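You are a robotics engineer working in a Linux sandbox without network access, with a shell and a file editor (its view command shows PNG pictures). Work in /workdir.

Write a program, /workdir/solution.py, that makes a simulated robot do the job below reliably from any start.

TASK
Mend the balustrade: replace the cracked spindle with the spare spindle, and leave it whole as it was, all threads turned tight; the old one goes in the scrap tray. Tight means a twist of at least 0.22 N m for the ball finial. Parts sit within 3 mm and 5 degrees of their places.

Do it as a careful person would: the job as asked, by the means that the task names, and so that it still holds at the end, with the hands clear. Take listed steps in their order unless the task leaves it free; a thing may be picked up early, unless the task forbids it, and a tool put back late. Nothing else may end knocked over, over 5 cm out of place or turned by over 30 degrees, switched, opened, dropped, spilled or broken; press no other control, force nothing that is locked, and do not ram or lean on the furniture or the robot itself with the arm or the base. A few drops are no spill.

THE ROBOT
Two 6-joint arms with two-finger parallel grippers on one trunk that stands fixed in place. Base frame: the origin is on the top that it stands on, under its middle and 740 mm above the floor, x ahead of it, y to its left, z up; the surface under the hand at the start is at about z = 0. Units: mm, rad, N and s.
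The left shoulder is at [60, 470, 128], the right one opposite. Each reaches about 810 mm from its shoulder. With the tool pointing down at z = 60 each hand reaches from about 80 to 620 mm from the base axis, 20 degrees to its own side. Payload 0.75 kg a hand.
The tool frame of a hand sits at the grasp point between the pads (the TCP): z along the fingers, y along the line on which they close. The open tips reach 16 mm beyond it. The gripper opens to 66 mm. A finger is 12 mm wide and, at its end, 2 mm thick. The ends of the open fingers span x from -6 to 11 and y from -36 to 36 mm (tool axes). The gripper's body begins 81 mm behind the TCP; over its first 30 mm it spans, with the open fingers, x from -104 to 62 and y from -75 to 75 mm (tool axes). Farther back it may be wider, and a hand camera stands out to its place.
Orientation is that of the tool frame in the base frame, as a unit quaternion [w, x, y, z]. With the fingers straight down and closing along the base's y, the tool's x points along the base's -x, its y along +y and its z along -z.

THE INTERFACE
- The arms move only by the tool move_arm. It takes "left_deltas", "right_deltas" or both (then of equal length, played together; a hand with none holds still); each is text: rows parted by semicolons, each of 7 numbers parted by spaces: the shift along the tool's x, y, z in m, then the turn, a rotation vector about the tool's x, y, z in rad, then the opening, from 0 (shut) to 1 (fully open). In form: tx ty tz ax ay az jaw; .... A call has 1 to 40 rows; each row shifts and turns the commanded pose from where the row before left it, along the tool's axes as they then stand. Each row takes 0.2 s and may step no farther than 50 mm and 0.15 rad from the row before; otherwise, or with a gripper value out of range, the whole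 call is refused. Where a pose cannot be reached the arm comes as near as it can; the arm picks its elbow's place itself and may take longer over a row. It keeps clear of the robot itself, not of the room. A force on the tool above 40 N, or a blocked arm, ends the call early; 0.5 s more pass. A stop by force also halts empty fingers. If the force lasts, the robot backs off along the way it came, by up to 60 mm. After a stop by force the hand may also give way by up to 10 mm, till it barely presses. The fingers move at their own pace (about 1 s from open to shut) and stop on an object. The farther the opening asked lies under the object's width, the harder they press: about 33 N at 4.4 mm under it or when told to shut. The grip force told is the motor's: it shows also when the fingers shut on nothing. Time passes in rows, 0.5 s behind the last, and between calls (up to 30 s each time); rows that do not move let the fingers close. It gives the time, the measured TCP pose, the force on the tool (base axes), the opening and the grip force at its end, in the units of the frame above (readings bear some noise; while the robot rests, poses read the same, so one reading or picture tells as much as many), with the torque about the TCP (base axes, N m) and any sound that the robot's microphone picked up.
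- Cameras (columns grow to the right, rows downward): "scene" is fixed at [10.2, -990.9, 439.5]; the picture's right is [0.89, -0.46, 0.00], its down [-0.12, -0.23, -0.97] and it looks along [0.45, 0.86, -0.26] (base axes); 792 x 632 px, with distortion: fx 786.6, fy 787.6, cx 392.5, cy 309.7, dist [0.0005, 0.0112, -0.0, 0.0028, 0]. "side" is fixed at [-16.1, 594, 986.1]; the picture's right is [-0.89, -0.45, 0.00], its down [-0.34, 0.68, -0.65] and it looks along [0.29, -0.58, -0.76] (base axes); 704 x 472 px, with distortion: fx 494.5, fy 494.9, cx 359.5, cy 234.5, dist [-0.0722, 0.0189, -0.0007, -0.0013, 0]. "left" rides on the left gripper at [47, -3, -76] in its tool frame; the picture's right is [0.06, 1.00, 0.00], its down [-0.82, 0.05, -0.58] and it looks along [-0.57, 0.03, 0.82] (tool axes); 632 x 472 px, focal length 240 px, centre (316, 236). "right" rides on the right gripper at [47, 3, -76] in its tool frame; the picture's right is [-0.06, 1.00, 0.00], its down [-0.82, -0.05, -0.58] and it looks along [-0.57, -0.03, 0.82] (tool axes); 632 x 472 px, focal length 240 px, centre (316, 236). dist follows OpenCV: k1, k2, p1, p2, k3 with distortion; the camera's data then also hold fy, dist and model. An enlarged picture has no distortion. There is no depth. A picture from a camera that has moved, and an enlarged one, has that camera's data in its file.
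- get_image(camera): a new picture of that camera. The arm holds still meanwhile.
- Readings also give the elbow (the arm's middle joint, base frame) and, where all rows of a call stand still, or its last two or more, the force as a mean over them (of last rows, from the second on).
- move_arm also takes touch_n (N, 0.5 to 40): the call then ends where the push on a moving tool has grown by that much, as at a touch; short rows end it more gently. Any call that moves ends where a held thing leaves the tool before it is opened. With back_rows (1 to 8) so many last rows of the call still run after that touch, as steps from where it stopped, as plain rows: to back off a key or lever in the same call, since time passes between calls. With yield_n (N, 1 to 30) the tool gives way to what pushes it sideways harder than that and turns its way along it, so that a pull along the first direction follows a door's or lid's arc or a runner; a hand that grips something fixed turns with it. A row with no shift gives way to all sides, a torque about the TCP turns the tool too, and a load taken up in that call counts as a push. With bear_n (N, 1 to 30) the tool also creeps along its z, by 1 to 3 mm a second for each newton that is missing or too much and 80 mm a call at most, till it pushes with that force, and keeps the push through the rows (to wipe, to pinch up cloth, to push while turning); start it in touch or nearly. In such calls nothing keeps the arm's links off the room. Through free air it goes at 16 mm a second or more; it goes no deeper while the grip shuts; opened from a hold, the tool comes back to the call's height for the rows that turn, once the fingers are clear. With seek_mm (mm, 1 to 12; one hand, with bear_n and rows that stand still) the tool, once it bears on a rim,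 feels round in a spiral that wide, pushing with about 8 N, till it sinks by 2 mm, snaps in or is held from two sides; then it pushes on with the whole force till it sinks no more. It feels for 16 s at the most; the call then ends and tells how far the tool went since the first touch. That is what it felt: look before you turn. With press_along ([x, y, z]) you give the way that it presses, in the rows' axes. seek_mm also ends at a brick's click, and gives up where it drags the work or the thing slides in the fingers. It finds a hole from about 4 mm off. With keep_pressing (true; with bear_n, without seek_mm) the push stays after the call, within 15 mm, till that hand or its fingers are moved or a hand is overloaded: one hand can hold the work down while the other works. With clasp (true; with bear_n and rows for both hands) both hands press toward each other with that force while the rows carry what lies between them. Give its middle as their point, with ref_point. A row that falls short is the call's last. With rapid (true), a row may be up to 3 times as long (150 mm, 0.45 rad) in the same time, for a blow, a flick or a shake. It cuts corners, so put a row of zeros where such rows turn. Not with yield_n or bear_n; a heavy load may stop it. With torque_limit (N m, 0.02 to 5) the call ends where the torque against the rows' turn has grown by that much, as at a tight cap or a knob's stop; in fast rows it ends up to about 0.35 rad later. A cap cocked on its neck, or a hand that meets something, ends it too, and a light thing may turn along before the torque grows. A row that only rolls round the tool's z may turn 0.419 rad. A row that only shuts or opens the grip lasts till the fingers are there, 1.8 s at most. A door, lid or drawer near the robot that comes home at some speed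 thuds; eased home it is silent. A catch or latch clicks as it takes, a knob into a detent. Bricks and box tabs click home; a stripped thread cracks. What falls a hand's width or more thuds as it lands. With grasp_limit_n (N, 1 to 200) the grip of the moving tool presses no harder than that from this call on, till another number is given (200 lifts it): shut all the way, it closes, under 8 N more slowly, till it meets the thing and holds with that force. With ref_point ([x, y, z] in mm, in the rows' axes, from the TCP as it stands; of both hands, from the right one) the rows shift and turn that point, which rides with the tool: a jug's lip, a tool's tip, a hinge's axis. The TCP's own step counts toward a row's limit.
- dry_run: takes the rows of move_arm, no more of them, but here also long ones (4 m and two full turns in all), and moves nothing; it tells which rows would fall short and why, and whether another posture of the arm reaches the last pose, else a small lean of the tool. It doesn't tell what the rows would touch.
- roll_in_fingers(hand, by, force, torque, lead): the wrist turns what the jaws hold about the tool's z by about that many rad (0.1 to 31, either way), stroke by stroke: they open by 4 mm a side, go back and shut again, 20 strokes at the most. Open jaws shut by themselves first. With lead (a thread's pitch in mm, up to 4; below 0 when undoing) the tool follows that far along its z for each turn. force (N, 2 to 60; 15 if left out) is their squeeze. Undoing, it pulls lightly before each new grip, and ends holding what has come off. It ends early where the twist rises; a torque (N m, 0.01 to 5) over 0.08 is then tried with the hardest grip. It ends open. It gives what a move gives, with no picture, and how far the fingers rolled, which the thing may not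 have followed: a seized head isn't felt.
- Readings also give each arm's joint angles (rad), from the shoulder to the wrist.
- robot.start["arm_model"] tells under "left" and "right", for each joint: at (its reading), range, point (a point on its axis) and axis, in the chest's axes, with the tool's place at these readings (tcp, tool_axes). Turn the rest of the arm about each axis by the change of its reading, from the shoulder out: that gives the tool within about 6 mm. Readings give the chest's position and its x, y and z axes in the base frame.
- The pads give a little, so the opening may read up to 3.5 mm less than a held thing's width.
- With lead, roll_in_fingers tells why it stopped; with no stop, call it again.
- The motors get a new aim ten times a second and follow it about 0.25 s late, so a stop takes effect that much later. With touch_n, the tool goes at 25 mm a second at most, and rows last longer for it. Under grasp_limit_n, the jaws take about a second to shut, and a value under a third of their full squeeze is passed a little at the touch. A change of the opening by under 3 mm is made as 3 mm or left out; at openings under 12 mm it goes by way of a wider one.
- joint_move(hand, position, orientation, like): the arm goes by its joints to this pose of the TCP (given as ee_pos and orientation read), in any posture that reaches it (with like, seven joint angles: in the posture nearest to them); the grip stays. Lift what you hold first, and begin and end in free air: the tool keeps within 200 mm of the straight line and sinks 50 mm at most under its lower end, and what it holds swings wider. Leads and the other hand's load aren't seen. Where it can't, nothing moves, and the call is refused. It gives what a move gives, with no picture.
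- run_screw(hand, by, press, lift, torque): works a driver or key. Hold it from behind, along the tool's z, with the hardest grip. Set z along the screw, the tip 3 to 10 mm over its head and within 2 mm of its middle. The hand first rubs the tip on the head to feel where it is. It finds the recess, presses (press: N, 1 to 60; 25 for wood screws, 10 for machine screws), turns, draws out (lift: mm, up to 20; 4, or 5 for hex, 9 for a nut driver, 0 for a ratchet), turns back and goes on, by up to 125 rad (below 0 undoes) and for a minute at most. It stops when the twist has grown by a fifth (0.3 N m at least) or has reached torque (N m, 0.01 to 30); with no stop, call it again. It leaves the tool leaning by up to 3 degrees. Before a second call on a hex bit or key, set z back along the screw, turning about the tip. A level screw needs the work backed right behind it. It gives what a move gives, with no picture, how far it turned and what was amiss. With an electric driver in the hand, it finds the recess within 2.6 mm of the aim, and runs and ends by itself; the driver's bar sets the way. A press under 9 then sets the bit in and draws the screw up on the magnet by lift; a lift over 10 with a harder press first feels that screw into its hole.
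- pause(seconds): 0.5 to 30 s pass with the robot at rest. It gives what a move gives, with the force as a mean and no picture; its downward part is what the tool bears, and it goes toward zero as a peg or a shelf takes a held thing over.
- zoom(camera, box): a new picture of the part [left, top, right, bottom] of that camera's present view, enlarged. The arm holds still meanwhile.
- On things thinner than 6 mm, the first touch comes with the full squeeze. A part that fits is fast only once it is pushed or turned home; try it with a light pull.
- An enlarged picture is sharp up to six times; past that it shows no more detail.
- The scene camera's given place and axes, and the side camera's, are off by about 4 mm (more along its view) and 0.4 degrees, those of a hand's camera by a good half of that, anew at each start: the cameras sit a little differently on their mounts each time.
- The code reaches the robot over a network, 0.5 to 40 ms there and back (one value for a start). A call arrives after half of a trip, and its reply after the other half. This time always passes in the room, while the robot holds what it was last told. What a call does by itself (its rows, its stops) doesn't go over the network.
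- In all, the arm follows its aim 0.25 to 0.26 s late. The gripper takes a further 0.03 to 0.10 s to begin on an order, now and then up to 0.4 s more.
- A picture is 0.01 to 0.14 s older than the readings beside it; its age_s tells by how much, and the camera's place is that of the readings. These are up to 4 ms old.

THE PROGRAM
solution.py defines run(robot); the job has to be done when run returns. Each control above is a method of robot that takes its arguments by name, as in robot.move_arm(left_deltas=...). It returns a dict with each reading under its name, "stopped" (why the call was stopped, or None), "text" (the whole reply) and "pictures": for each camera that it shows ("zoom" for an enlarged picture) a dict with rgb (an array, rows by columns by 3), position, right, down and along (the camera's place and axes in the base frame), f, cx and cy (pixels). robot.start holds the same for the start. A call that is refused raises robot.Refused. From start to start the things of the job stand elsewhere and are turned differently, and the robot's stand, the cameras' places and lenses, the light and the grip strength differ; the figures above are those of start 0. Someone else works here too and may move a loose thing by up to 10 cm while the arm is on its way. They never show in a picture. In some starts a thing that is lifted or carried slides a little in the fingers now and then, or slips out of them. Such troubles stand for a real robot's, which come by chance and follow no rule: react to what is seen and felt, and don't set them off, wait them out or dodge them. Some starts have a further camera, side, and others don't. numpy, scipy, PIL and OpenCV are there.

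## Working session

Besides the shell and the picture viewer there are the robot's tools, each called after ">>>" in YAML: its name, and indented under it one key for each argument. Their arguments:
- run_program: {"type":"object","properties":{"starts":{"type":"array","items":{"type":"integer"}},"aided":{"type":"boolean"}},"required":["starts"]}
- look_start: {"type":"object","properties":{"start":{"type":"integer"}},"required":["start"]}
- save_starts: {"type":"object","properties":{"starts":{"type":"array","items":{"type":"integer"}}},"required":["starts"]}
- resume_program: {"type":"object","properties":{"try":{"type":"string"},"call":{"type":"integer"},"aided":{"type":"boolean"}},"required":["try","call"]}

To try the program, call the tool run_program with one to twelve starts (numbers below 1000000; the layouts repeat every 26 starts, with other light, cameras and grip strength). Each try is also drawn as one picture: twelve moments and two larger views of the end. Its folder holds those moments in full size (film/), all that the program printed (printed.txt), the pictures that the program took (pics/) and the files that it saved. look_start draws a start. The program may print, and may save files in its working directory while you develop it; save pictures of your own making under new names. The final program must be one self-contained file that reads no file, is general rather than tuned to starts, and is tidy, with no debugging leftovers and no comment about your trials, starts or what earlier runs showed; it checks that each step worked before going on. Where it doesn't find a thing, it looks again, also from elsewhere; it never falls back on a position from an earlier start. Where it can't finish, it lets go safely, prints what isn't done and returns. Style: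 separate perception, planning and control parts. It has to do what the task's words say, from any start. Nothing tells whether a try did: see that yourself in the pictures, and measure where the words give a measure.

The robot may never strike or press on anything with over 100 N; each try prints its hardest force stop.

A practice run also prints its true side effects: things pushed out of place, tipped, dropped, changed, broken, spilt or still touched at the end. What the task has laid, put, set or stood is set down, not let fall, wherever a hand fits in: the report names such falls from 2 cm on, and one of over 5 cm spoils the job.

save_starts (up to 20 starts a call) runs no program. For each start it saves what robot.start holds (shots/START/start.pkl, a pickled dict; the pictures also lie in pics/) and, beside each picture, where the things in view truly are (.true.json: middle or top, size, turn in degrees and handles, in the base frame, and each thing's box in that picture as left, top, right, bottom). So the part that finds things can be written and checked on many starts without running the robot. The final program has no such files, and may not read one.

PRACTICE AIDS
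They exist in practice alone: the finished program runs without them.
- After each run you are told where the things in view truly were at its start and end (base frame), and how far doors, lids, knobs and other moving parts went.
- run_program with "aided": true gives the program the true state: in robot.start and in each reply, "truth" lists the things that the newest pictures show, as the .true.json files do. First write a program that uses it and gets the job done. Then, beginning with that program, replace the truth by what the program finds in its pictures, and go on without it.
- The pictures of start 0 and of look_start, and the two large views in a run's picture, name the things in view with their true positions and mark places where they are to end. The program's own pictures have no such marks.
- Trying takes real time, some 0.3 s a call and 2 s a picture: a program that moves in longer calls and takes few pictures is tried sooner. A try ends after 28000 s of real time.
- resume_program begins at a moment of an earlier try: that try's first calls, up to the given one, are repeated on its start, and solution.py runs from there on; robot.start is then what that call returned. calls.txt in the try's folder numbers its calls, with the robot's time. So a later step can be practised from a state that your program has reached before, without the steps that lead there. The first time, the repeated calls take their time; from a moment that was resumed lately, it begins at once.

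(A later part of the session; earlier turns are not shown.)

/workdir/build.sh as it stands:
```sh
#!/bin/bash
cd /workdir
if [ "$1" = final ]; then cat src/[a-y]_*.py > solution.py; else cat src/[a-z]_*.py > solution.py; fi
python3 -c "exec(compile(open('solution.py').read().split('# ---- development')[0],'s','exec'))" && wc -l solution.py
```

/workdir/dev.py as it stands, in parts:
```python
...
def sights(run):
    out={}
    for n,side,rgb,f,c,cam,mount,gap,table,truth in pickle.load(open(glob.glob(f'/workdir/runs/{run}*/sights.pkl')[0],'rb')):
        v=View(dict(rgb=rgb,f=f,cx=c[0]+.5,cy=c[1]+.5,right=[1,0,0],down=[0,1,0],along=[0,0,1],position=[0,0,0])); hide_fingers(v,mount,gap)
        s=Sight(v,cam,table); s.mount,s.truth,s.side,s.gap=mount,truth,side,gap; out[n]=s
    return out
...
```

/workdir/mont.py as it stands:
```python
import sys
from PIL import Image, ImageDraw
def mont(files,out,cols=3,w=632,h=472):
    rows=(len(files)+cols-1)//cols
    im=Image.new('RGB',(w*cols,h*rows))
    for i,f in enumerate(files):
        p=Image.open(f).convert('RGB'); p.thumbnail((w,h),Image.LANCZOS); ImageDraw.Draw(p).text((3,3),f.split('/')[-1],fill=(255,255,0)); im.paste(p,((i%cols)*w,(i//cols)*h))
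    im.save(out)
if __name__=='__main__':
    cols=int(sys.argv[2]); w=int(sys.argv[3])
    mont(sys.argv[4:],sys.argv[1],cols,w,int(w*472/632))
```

```bash
cd /workdir && git add -A src build.sh dev.py mont.py >/dev/null 2>&1; git commit -qm "nominal pipeline" ; cat runs/010_start13/log.txt | cut -c1-260 | head -40; echo; grep -n -A40 ">> fit_spare" runs/010_start3/log.txt | cut -c1-260
```

```text
[0] >> survey []
[9]   search wood ['0.16 [531.5  30.8] -120', '0.15 [500.8   0. ] 60', '0.12 [454.6 -30.8] -158']
[9]   search wood ['0.20 [146.9 -92.3] 0', '0.14 [546.9  92.3] 45', '0.12 [516.2 123.1] 45']
[9]   search wood ['0.24 [146.9 -92.3] 0', '0.22 [177.7 -92.3] 180', '0.13 [393.1 230.8] 23']
[9]   search wood ['0.10 [423.8  61.5] -105', '0.10 [377.7  30.8] 75', '0.10 [362.3  76.9] -105']
[9]   locate [ 87.8 357.5 344.1] face -159.5 tilt 0.5 corr [ 3.9  5.9 12.4] [ 0.1 -0.4  0.6] n 62 share 0.87
[9]   locate [ -55.6 -357.4  342.5] face 20.4 tilt 0.7 corr [-2.5 -5.8 10.8] [-0.1 -0.8  0.4] n 48 share 0.71
[9]   locate [ 92.1 360.2 334.7] face -69.4 tilt 1.6 corr [10.3  8.1  3.8] [-0.7  1.4  0.7] n 41 share 0.75
[9]   locate [ -48.4 -374.5  325.3] face 120.1 tilt 0.7 corr [0. 0. 0.] [0. 0. 0.] n 0 share 0.00
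[9]   locate [ 90.4 363.2 325.3] face -59.9 tilt 0.7 corr [0. 0. 0.] [0. 0. 0.] n 0 share 0.00
[9]   locate [-106.6  343.5  330.9] face -115.0 tilt 0.6 corr [0. 0. 0.] [0. 0. 0.] n 0 share 0.00
[17]   search wood ['0.15 [516.2  46.2] -120', '0.14 [470.   15.4] 68', '0.14 [516.2   0. ] 60']
[17]   search wood ['0.20 [146.9 -92.3] 0', '0.14 [546.9  76.9] 52', '0.11 [516.2 107.7] 45']
[17]   search wood ['0.23 [146.9 -92.3] 0', '0.19 [177.7 -92.3] 180', '0.13 [393.1 230.8] 23']
[17]   search wood ['0.10 [423.8  61.5] -105', '0.10 [377.7  30.8] 75', '0.10 [362.3  76.9] -105']
[17]   search wood ['0.13 [562.3 -46.2] 60', '0.13 [485.4 -92.3] 23', '0.13 [531.5 -92.3] -158']
[17]   search wood ['0.15 [146.9 -92.3] 0', '0.13 [193.1 -92.3] 180', '0.12 [ 177.7 -230.8] 172']
[17]   search wood ['0.15 [223.8 -76.9] -173', '0.14 [193.1 -92.3] 15', '0.13 [470.  169.2] 23']
[17]   search wood ['0.12 [377.7  46.2] -105', '0.12 [423.8  30.8] -105', '0.12 [393.1   0. ] 75']
[17]   locate [ 87.  355.7 340.1] face -159.2 tilt 0.2 corr [3.1 4.1 8.4] [ 0.2 -0.1  0.9] n 57 share 0.93
[17]   locate [ 87.7 360.6 334. ] face -69.1 tilt 1.1 corr [5.9 8.5 3.1] [-0.8  0.9  0.9] n 36 share 0.88
[17]   locate [ -53.2 -355.1  338.8] face 20.6 tilt 0.7 corr [-0.1 -3.5  7.1] [-0.3 -0.8  0.7] n 44 share 0.73
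[17]   locate [161.2 314.6 329.3] face -69.2 tilt 0.8 corr [ 6.4  3.4 -0.2] [-0.4  0.8  0.8] n 43 share 0.75
[17]   locate [ -42.7 -353.5  325.3] face 120.1 tilt 0.7 corr [0. 0. 0.] [0. 0. 0.] n 0 share 0.00
[17]   locate [-126.6 -293.3  332.9] face 16.6 tilt 2.6 corr [-14.   -6.7   4.2] [-2.1 -0.4  3.8] n 24 share 0.36
[17] TROUBLE in survey the balustrade was not found
[17] Traceback (most recent call last):
  File "solution.py", line 1612, in run
    try: _run(_Proxy(robot))
         ~~~~^^^^^^^^^^^^^^^
  File "solution.py", line 1509, in run
    job.survey()
    ~~~~~~~~~~^^
  File "solution.py", line 1596, in w
    try: return fn(*a, **k)
                ~~^^^^^^^^^
  File "solution.py", line 1250, in survey
    raise Trouble('the balustrade was not found')
<run_path>.Trouble: the balustrade was not found


103:[288] >> fit_spare []
104-[288] >> find ['']
105-[288]   route left [array([  1., 392., 318.]), array([-49., 415., 331.])] -> [-49.  414.7 330.8] face -30.8 tilt 0.1
106-[291]   route right [array([ -49., -419.,  329.]), array([  64., -303.,  320.])] -> [  63.7 -303.1  200. ] face 29.8 tilt 0.0
107-[295]   locate [  62.6 -300.8  199. ] face 29.9 tilt 0.1 corr [-0.3  0.6 -0.4] [ 0.   0.1 -0. ] n 74 share 0.84
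108-[295]   search pale ['0.54 [  66.8 -300. ] 52', '0.43 [  60.6 -300. ] 82', '0.40 [  60.6 -300. ] 23']
109-[295]   refine pale [  63.8 -302.4    0. ] rv[ 0.   0.  56.5] corr [-3.  -2.4  0. ] [0. 0. 4.] n 86 share 1.00 | mid [  63.8 -302.4   68.5] spare spindle [  63. -303.   75.] yaw -123.0 tilt 0
110-[295]   refine pale [  64.5 -303.     0. ] rv[ 0.   0.  75.8] corr [ 3.9 -3.   0. ] [ 0.   0.  -6.7] n 16 share 0.23 | mid [  64.5 -303.    68.5] spare spindle [  63. -303.   75.] yaw -123.0 tilt 0
111-[295]   refine pale [  64.7 -302.6   -0.1] rv[ 0.   0.  23.9] corr [ 4.1 -2.6 -0.1] [0.  0.  1.4] n 13 share 0.15 | mid [  64.7 -302.6   68.4] spare spindle [  63. -303.   75.] yaw -123.0 tilt 0
112-[295] >> reach_for ['right']
113-[296]   route right [array([  62., -302.,  321.]), array([  64., -302.,  321.])] -> [  63.8 -302.4  161. ] face 29.9 tilt 0.0
114-[300]   locate [  66.  -301.8  161. ] face 30.1 tilt 0.5 corr [-0.4  0.6 -0.3] [-0.  0. -0.] n 72 share 0.78
115-[300]   refine pale [  63.9 -302.6   -0.1] rv[ 0.   0.  56.5] corr [ 0.1 -0.1 -0.1] [0.  0.  0.1] n 108 share 0.97 | mid [  63.9 -302.6   68.4] spare spindle [  63. -303.   75.] yaw -123.0 tilt 0
116-[306]   took spare spindle gap 17.1 grip [-0.9  2.1 94.8] rv[ 41.  175.1  -0.3] [0.9 0.8 0.8 0.8 1.1 0.6]
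117-[313]   locate [  63.6 -302.8  150.4] face 30.3 tilt 0.4 corr [-0.4  0.7 -0.7] [-0.1  0.1  0. ] n 96 share 0.83
118-[313]   refine pale [  65.1 -300.7   55. ] rv[-0.2 -1.  56.7] corr [ 1.9  0.5 -0.6] [ 0.4 -1.   0. ] n 8 share 0.38 | mid [  64.3 -300.9  104. ] spare spindle [  64. -302.  105.] yaw -123.0 tilt 1
119-[313]   refine pale [  65.9 -300.4   54.9] rv[-0.3 -1.5 56.7] corr [ 2.7  0.7 -0.8] [ 0.6 -1.5  0. ] n 8 share 0.40 | mid [  64.7 -300.7  103.9] spare spindle [  64. -302.  105.] yaw -123.0 tilt 1
120-[313]   route right [array([  64., -303.,  226.]), array([ -60., -303.,  226.]), array([-60., -30., 226.]), array([  2., -30., 226.])] -> [  1.7 -29.8 145.8] face 90.0 tilt 0.2
121-[318] >> offer ['right']
122-[320]   locate [  2.1 -29.1 141. ] face 89.9 tilt 0.3 corr [ 0.5  0.1 -0.2] [ 0.  -0.1 -0. ] n 106 share 0.91
123-[320]   refine pale [  1.2 -27.2  48.9] rv[  0.9  -0.9 116.3] corr [0.6 0.9 2.7] [0.9 0.4 0. ] n 66 share 0.88 | mid [  1.4 -28.1  97.9] spare spindle [  2. -27.  96.] yaw -64.0 tilt 1
124-[321]     mv [ -0.6 -30.7  41.9] rv[  0.3   0.6 115.7] F [-1.4, -0.4, -0.4] want z 43.0
125-[322]     mv [  0.4 -29.6  39.1] rv[  0.    0.1 116.2] F [1.9, 2.0, 0.2] want z 40.0
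126-[323]     mv [ -0.4 -27.9  38.7] rv[ -0.   -0.2 116.7] F [1.5, 1.7, 0.8] want z 38.0
127-[324]     mv [  0.4 -29.7  36.6] rv[ -0.4   0.  116.8] F [0.9, 0.7, 0.8] want z 36.5
128-[325]     mv [ -0.8 -28.3  34. ] rv[ -0.   -0.2 116.1] F [1.4, 0.8, 1.0] want z 34.5
129-[326]     mv [ -1.  -29.2  33.7] rv[  0.2   0.  116.1] F [0.3, 1.0, 1.0] want z 32.5
130-[327]     mv [ -0.1 -29.5  33.2] rv[  0.1   0.1 116.4] F [0.2, -0.4, 0.7] want z 30.5
131-[327] >> withdraw ['right']
132-[328] >> offer ['right']
133-[330]   locate [  1.2 -28.8 140.4] face 90.0 tilt 1.0 corr [ 0.4  0.1 -0.3] [ 0.  -0.1 -0.1] n 106 share 0.92
134-[330]   refine pale [  1.2 -27.2  48.7] rv[  0.8  -1.5 116.3] corr [0.4 1.  0.4] [1.2 0.  0. ] n 66 share 0.92 | mid [  1.1 -28.4  97.7] spare spindle [  1. -27.  95.] yaw -64.0 tilt 0
135-[331]     mv [  2.4 -28.8  44.9] rv[  0.   -0.3 116.4] F [-1.3, -3.8, -0.9] want z 43.0
136-[332]     mv [  1.6 -27.   41. ] rv[ -0.3  -0.4 116.3] F [-0.4, 0.0, 1.0] want z 40.0
137-[333]     mv [ -1.1 -29.5  34.2] rv[  0.    0.3 116.3] F [1.0, 0.9, -1.2] want z 38.0
138-[334]     mv [ -1.5 -30.4  35.9] rv[ -0.1   0.6 116.3] F [1.5, 1.3, -0.8] want z 36.5
139-[335]     mv [  0.3 -26.3  37.7] rv[  0.2  -0.9 116.5] F [1.8, 1.9, 1.3] want z 34.5
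140-[336]     mv [  0.2 -26.7  37.7] rv[  0.2  -0.9 116.5] F [-0.2, 1.7, 4.1] want z 32.5
141-[337]     mv [ -0.3 -30.9  37.5] rv[  0.    0.3 116.5] F [-1.1, -2.0, 3.8] want z 30.5
142-[337] >> withdraw ['right']
143-[338] >> offer ['right']bash: git: command not found
```

```bash
cd /workdir && ls runs/010_start13 runs/010_start13/pics | head -40; cat runs/010_start13/calls.txt | head -30 | cut -c1-200
```

```text
runs/010_start13:
calls.txt
end.jpg
film
film.png
log.txt
pics
printed.txt
sights.pkl
solution.py

runs/010_start13/pics:
000_left.json
000_left.png
000_right.json
000_right.png
000_scene.json
000_scene.png
000_side.json
000_side.png
003_left.json
003_left.png
006_left.json
006_left.png
008_left.json
008_left.png
011_left.json
011_left.png
014_left.json
014_left.png
016_left.json
016_left.png
019_left.json
019_left.png
022_left.json
022_left.png
023_scene.json
023_scene.png
1 1.2 s move_arm
2 3.5 s move_arm
3 3.5 s get_image
4 6.7 s move_arm
5 6.7 s get_image
6 10.4 s move_arm
7 10.4 s get_image
8 18.6 s move_arm
9 18.6 s get_image
10 24.8 s move_arm
11 24.8 s get_image
12 27.9 s move_arm
13 27.9 s get_image
14 31.7 s move_arm
15 31.7 s get_image
16 39.9 s move_arm
17 39.9 s get_image
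18 45.9 s get_image
```

```bash
cd /workdir && sed -n 143,175p runs/010_start3/log.txt | cut -c1-230; python3 mont.py pics/a.png 2 632 runs/010_start13/pics/{003,006,008,011}_left.png
```

```text
[338] >> offer ['right']
[340]   locate [  1.6 -28.1 140.4] face 89.9 tilt 2.3 corr [ 0.1  0.  -0.3] [ 0.  -0.  -0.1] n 106 share 0.93
[340]   refine pale [  3.  -23.   49.1] rv[  1.6  -4.3 116.3] corr [1.2 5.8 0.4] [ 3.8 -0.6  0.1] n 51 share 0.82 | mid [  2.3 -26.2  98. ] spare spindle [  3. -25.  95.] yaw -65.0 tilt 3
[341]     mv [  0.  -29.   41.1] rv[  0.    0.  116.2] F [-1.3, -4.6, -0.3] want z 43.0
[342]     mv [  0.1 -29.   40. ] rv[  0.1   0.2 116.2] F [-0.4, -2.5, 0.1] want z 40.0
[343]     mv [  1.2 -26.1  38.9] rv[  0.2  -0.6 116.2] F [1.7, 2.2, -0.3] want z 38.0
[344]     mv [  0.5 -28.1  37.7] rv[  0.   -0.1 116.4] F [1.7, 3.9, 0.9] want z 36.5
[345]     mv [ -0.6 -29.   35.8] rv[  0.1   0.2 116.5] F [1.8, 3.9, 1.2] want z 34.5
[346]     mv [ -0.9 -29.3  33.3] rv[  0.1   0.2 116.5] F [1.3, 2.8, 0.0] want z 32.5
[347]     mv [ -0.6 -29.3  32. ] rv[ -0.1   0.1 116.5] F [0.0, 3.0, 0.2] want z 30.5
[348]     mv [ -0.1 -28.3  30.9] rv[ -0.1  -0.2 116.5] F [-0.3, 0.5, -0.6] want z 27.0
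[349]     mv [ -0.3 -28.3  25.1] rv[  0.3  -0.3 116.3] F [-0.2, 1.0, 7.8] want z 23.0
[350]     mv [ -0.3 -28.3  25.1] rv[  0.3  -0.3 116.3] F [-0.9, 0.0, 8.9] want z 20.0
[350] TROUBLE in fit_spare the spare spindle did not go home
[350] Traceback (most recent call last):
  File "solution.py", line 1612, in run
    try: _run(_Proxy(robot))
         ~~~~^^^^^^^^^^^^^^^
  File "solution.py", line 1515, in run
    job.fit_spare()
    ~~~~~~~~~~~~~^^
  File "solution.py", line 1596, in w
    try: return fn(*a, **k)
                ~~^^^^^^^^^
  File "solution.py", line 1427, in fit_spare
    raise Trouble('the spare spindle did not go home')
<run_path>.Trouble: the spare spindle did not go home

[350] END spindle [ 0. 87. 71.] yaw -90.0 tilt 0; spindle [ 0. 29. 71.] yaw -90.0 tilt 0; spare spindle [  0. -28.  71.] yaw -65.0 tilt 1; spindle [  0. -87.  71.] yaw -90.0 tilt 0; top rail [ 193. -166.    8.] yaw -90.0 tilt 0; b
```

View /workdir/pics/a.png

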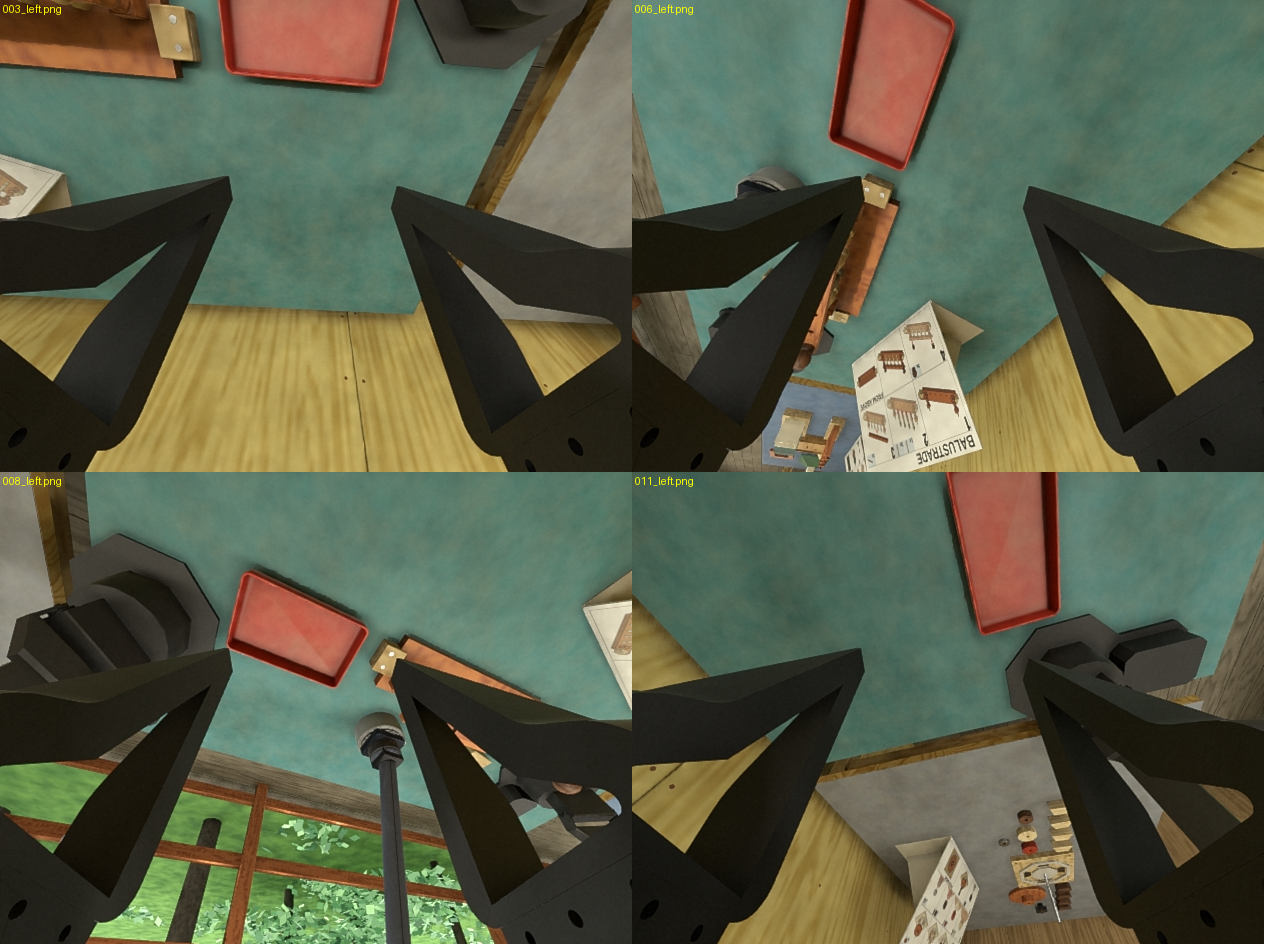

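```bash
cd /workdir && mkdir -p bak && cp -r src bak/src_ctx3_start && cat > /tmp/t.py <<'E'
import pickle
S=pickle.load(open('runs/010_start0/sights.pkl','rb'))
last=None
for s in S:
    T=s[-1]; r=[(t['name'][:5],t['centre'][1],t.get('yaw'),t.get('tilt')) for t in T if 'spindle' in t['name']]
    r=sorted(r,key=lambda a:a[1])
    k=[(a[0],a[2],a[3]) for a in r]
    if k!=last: print(s[0],r)
    last=k
print(S[-1][-1][0])
E
python3 /tmp/t.py | cut -c1-220; grep -n ">> " runs/010_start0/log.txt | tr '\n' ' ' | sed 's/\[.left.\]//g; s/\[.right.\]//g; s/[0-9]*:\[/[/g'; grep -A32 ">> fit_rail" runs/010_start0/log.txt | grep "mv " | cut -c1-120
```

```text
23 [('spare', -353.0, -71.0, 0), ('spind', -187.0, -90.0, 0), ('crack', -129.0, -90.0, 0), ('spind', -71.0, -90.0, 0), ('spind', -13.0, -90.0, 0)]
274 [('spare', -353.0, -71.0, 0), ('spind', -187.0, -90.0, 0), ('crack', -130.0, -90.0, 1), ('spind', -71.0, -90.0, 0), ('spind', -13.0, -90.0, 0)]
277 [('spare', -353.0, -71.0, 0), ('spind', -187.0, -90.0, 0), ('spind', -71.0, -75.0, 0), ('spind', -13.0, -90.0, 0), ('crack', 231.0, -68.0, 42)]
290 [('spare', -353.0, -71.0, 0), ('spind', -187.0, -90.0, 0), ('spind', -71.0, -75.0, 0), ('spind', -13.0, -90.0, 0), ('crack', 323.0, -2.0, 91)]
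312 [('spare', -352.0, -71.0, 1), ('spind', -187.0, -90.0, 0), ('spind', -71.0, -75.0, 0), ('spind', -13.0, -90.0, 0), ('crack', 323.0, -2.0, 91)]
319 [('spind', -187.0, -90.0, 0), ('spare', -130.0, -1.0, 1), ('spind', -71.0, -75.0, 0), ('spind', -13.0, -90.0, 0), ('crack', 323.0, -2.0, 91)]
332 [('spind', -187.0, -90.0, 0), ('spare', -129.0, -1.0, 0), ('spind', -71.0, -75.0, 0), ('spind', -13.0, -90.0, 0), ('crack', 323.0, -2.0, 91)]
{'name': 'spindle', 'centre': [285.0, -13.0, 71.0], 'size': [21.0, 21.0, 124.0], 'yaw': -90.0, 'tilt': 0, 'foot_top_z': [9.0, 133.0]}
[0] >> survey [] [34] >> unscrew [''] [34] >> reach_for  [119] >> park  [130] >> unscrew [''] [132] >> reach_for  [211] >> park  [220] >> lift_rail [] [220] >> reach_for  [240] >> park  [249] >> tell_cracked [] [257] >> discard [] [257] >> reach_for  [290] >> fit_spare [] [290] >> find [''] [296] >> reach_for  [317] >> offer  [332] >> fit_rail [] [332] >> find [''] [336] >> reach_for  [357] >> offer  [375] >> screw_on [''] [375] >> find [''] [379] >> reach_for  [399] >> offer  [464] >> screw_on [''] [464] >> find [''] [469] >> reach_for  [491] >> offer  [360]     mv [ -1.6   0.6 153.8] rv[  -0.1   -0.1 -179.9] F [0.0, -0.1, 0.1] want z 156.0
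[361]     mv [ -1.7   0.7 152.4] rv[  -0.2   -0.3 -179.5] F [0.1, -0.6, -0.9] want z 153.0
[362]     mv [  0.7   0.4 150.7] rv[  -0.1    0.4 -179.9] F [1.1, 2.4, -0.7] want z 151.0
[363]     mv [  1.   -0.3 148.7] rv[ -0.   -0.  179.6] F [0.9, 0.4, 1.7] want z 149.5
[364]     mv [  0.3  -0.9 148. ] rv[ -0.    0.3 179.9] F [0.3, 0.7, -0.1] want z 147.5
[365]     mv [ -0.3  -0.3 145.6] rv[   0.     0.  -179.9] F [0.6, 0.6, 0.2] want z 145.5
[366]     mv [ -0.1   0.2 144.7] rv[   0.1    0.1 -179.9] F [-0.3, 0.7, 0.2] want z 143.5
[368]     mv [  0.3   0.7 141.4] rv[   0.7    0.7 -179.9] F [0.7, 0.1, 0.8] want z 139.0
[369]     mv [  0.3   0.8 136.9] rv[   0.7    0.7 -179.9] F [0.5, 0.6, -0.1] want z 134.0
[370]     mv [ -0.3   0.1 130.6] rv[   0.7    0.4 -179.9] F [0.4, -0.5, 0.5] want z 129.0
[371]     mv [ -0.1   0.3 125.8] rv[   0.7    0.7 -179.9] F [-0.3, -0.5, 0.8] want z 124.0
[372]     mv [ -0.2   0.5 122. ] rv[   0.9    0.7 -179.8] F [0.5, -0.7, 5.3] want z 119.0
```

```bash
cd /workdir && grep -A24 ">> discard" runs/010_start0/log.txt | cut -c1-250; sed -n 262,280p runs/010_start0/calls.txt | cut -c1-100 | tr '\n' ';'
```

```text
[257] >> discard []
[257] >> reach_for ['left']
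[258]   route left [array([-67.,  79., 220.]), array([ -6., -11., 195.])] -> [ -6.5 -10.8 154.5] face -70.3 tilt 26.0
[261]   locate [ -5.4 -10.8 152.3] face -70.3 tilt 25.7 corr [-0.1  0.5  0.1] [ 0.1  0.  -0.1] n 212 share 0.98
[267]   took cracked spindle gap 16.7 grip [43.3 -1.  87.2] rv[ -90.1 -128.3   20.8] [1.1 0.9 1.1 0.6 0.7 0.6]
[274]   locate [  0.2 -29.  152.8] face -70.2 tilt 26.5 corr [ 0.2 -0.1 -0.2] [-0. -0. -0.] n 135 share 1.00
[274]   refine grey [  0.5 -30.3  55.3] rv[-1.  -0.2 -0.1] corr [ 0.6 -0.9 -0.1] [-1.  -0.3 -0.1] n 71 share 0.92 | mid [  0.3 -29.5 104.3] cracked spindle [  0. -30. 105.] yaw -90.0 tilt 1
[274]   route left [array([  0., -29., 153.]), array([  1., 345., 230.])] -> [  0.8 345.1 230. ] face -46.4 tilt 0.0
[277]   locate [ -0.3 347.  229.7] face -46.5 tilt 0.1 corr [ 0.3 -0.1  0.1] [-0.  -0.1  0. ] n 8 share 0.89
[277]   refine grey [-32.6 380.4 142.5] rv[22.5 14.4 23.2] corr [-2.   3.1  0.7] [ 0.8  0.5 -0. ] n 11 share 0.10 | mid [-17.2 364.7 186.4] cracked spindle [ 14. 331. 192.] yaw -68.0 tilt 42
[277]   refine grey [-35.1 383.4 145. ] rv[25.1 15.7 23.2] corr [-4.6  6.1  3.2] [ 3.   2.3 -0. ] n 12 share 0.11 | mid [-18.4 366.  187.7] cracked spindle [ 14. 331. 192.] yaw -68.0 tilt 42
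[277]   search red ['0.49 [ -5.3 351.3] 165', '0.42 [  7.  351.3] 0', '0.41 [ -5.3 375.9] 135']
[277]   refine red [ -0.1 345.6  -0.5] rv[  -0.    -0.  -179.6] corr [ 5.2 -5.7 -0.5] [ 0.   0.  15.4] n 120 share 0.96 | mid [ -0.1 345.6  16. ] scrap tray [  0. 345.  18.] yaw -90.0 tilt 0
[277]   refine red [ -0.3 345.6  -0.4] rv[0.  0.  0.2] corr [-7.3 -5.7 -0.4] [0.  0.  0.2] n 119 share 0.96 | mid [ -0.3 345.6  16.1] scrap tray [  0. 345.  18.] yaw -90.0 tilt 0
[277]   refine red [-12.  367.8   0.2] rv[  0.    0.  135.5] corr [-6.7 -8.1  0.2] [0.  0.  0.5] n 7 share 0.04 | mid [-12.  367.8  16.7] scrap tray [  0. 345.  18.] yaw -90.0 tilt 0
[277]   route left [array([ -1., 347., 249.]), array([ -0., 349., 249.])] -> [ -0.2 348.6 109.4] face 90.4 tilt 12.0
[290]   locate [ -1.3 391.8 138.9] face 90.4 tilt 11.9 corr [0. 0. 0.] [0. 0. 0.] n 0 share 0.00
[290] >> fit_spare []
[290] >> find ['']
[290]   route left [array([ -1., 392., 319.]), array([-33., 523., 329.])] -> [-33.2 523.3 328.7] face -29.7 tilt 0.4
[292]   route right [array([ -44., -320.,  328.]), array([  89., -253.,  320.])] -> [  89.4 -252.9  200. ] face 20.4 tilt 0.0
[296]   locate [  89.1 -250.3  200.9] face 20.6 tilt 0.2 corr [-0.1  0.9 -0.1] [ 0.  -0.1  0. ] n 126 share 0.84
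[296]   search pale ['0.56 [  92.5 -256. ] 23', '0.42 [  92.5 -249.8] 52', '0.40 [  92.5 -256. ] 82']
[296]   refine pale [  90.3 -252.8   -0.8] rv[ 0.   0.  19.3] corr [-2.2  3.2 -0.8] [ 0.   0.  -3.2] n 86 share 1.00 | mid [  90.3 -252.8   67.7] spare spindle [  90. -253.   75.] yaw -71.0 tilt 0
[296]   refine pale [  89.5 -253.1   -0.1] rv[ 0.   0.  52.7] corr [-3.  -3.2 -0.1] [0.  0.  0.2] n 12 share 0.14 | mid [  89.5 -253.1   68.4] spare spindle [  90. -253.   75.] yaw -71.0 tilt 0
262 527.6 s move_arm;263 528.4 s move_arm;264 529.1 s move_arm;265 529.9 s move_arm;266 530.6 s move_arm;267 532.1 s move_arm;268 532.8 s move_arm;269 533.8 s move_arm;270 534.7 s move_arm;271 535.5 s move_arm;272 536.5 s move_arm;273 537.2 s move_arm;274 537.2 s get_image;275 541.7 s move_arm;276 542.5 s move_arm;277 542.5 s get_image;278 543.9 s move_arm;279 549.3 s move_arm;280 551.4 s move_arm;
```

```bash
cd /workdir && cat > /tmp/t.py <<'E'
import pickle
S=pickle.load(open('runs/010_start0/sights.pkl','rb'))
last=None
for s in S:
    T=s[-1]; r=[(t['name'][:10],t['centre'][:2],t.get('yaw')) for t in T if 'spindle' not in t['name'] and 'finial' not in t['name'] and 'rail' not in t['name']]
    if r!=last: print(s[0],r)
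    last=r
E
python3 /tmp/t.py | cut -c1-300 | head -12; cat runs/010_start0/printed.txt | tail -5 | cut -c1-600; cat build.sh
```

```text
#!/bin/bash
cd /workdir
if [ "$1" = final ]; then cat src/[a-y]_*.py > solution.py; else cat src/[a-z]_*.py > solution.py; fi
python3 -c "exec(compile(open('solution.py').read().split('# ---- development')[0],'s','exec'))" && wc -l solution.pyTraceback (most recent call last):
  File "/tmp/t.py", line 5, in <module>
    T=s[-1]; r=[(t['name'][:10],t['centre'][:2],t.get('yaw')) for t in T if 'spindle' not in t['name'] and 'finial' not in t['name'] and 'rail' not in t['name']]
                                ~^^^^^^^^^^
KeyError: 'centre'
```

```bash
cd /workdir && sed -i "s/if 'spindle' not in t\['name'\] and/if 'centre' in t and 'spindle' not in t['name'] and/" /tmp/t.py && python3 /tmp/t.py | cut -c1-300 | head -12
```

```text
23 [('drilled bl', [375.0, -353.0], -71.0), ('scrap tray', [285.0, 245.0], -90.0), ('leaflet', [616.0, -407.0], -102.0)]
32 [('scrap tray', [285.0, 245.0], -90.0), ('drilled bl', [375.0, -353.0], -71.0), ('leaflet', [616.0, -407.0], -102.0)]
136 [('drilled bl', [375.0, -353.0], -71.0), ('scrap tray', [285.0, 245.0], -90.0), ('leaflet', [616.0, -407.0], -102.0)]
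215 [('drilled bl', [375.0, -353.0], -71.0), ('scrap tray', [285.0, 245.0], -90.0)]
257 [('scrap tray', [285.0, 245.0], -90.0), ('drilled bl', [375.0, -353.0], -71.0), ('leaflet', [616.0, -407.0], -102.0)]
261 [('drilled bl', [375.0, -353.0], -71.0), ('scrap tray', [285.0, 245.0], -90.0), ('leaflet', [616.0, -407.0], -102.0)]
277 [('scrap tray', [285.0, 245.0], -90.0), ('drilled bl', [375.0, -353.0], -71.0), ('leaflet', [616.0, -407.0], -102.0)]
290 [('scrap tray', [283.0, 288.0], -90.0), ('drilled bl', [375.0, -353.0], -71.0), ('leaflet', [616.0, -407.0], -102.0)]
296 [('drilled bl', [375.0, -353.0], -71.0), ('leaflet', [616.0, -407.0], -102.0), ('scrap tray', [283.0, 288.0], -90.0)]
312 [('drilled bl', [374.0, -353.0], -71.0), ('leaflet', [616.0, -407.0], -102.0), ('scrap tray', [283.0, 288.0], -90.0)]
319 [('drilled bl', [374.0, -353.0], -71.0), ('scrap tray', [283.0, 288.0], -90.0), ('leaflet', [616.0, -407.0], -102.0)]
336 [('scrap tray', [283.0, 288.0], -90.0), ('drilled bl', [374.0, -353.0], -71.0)]
```

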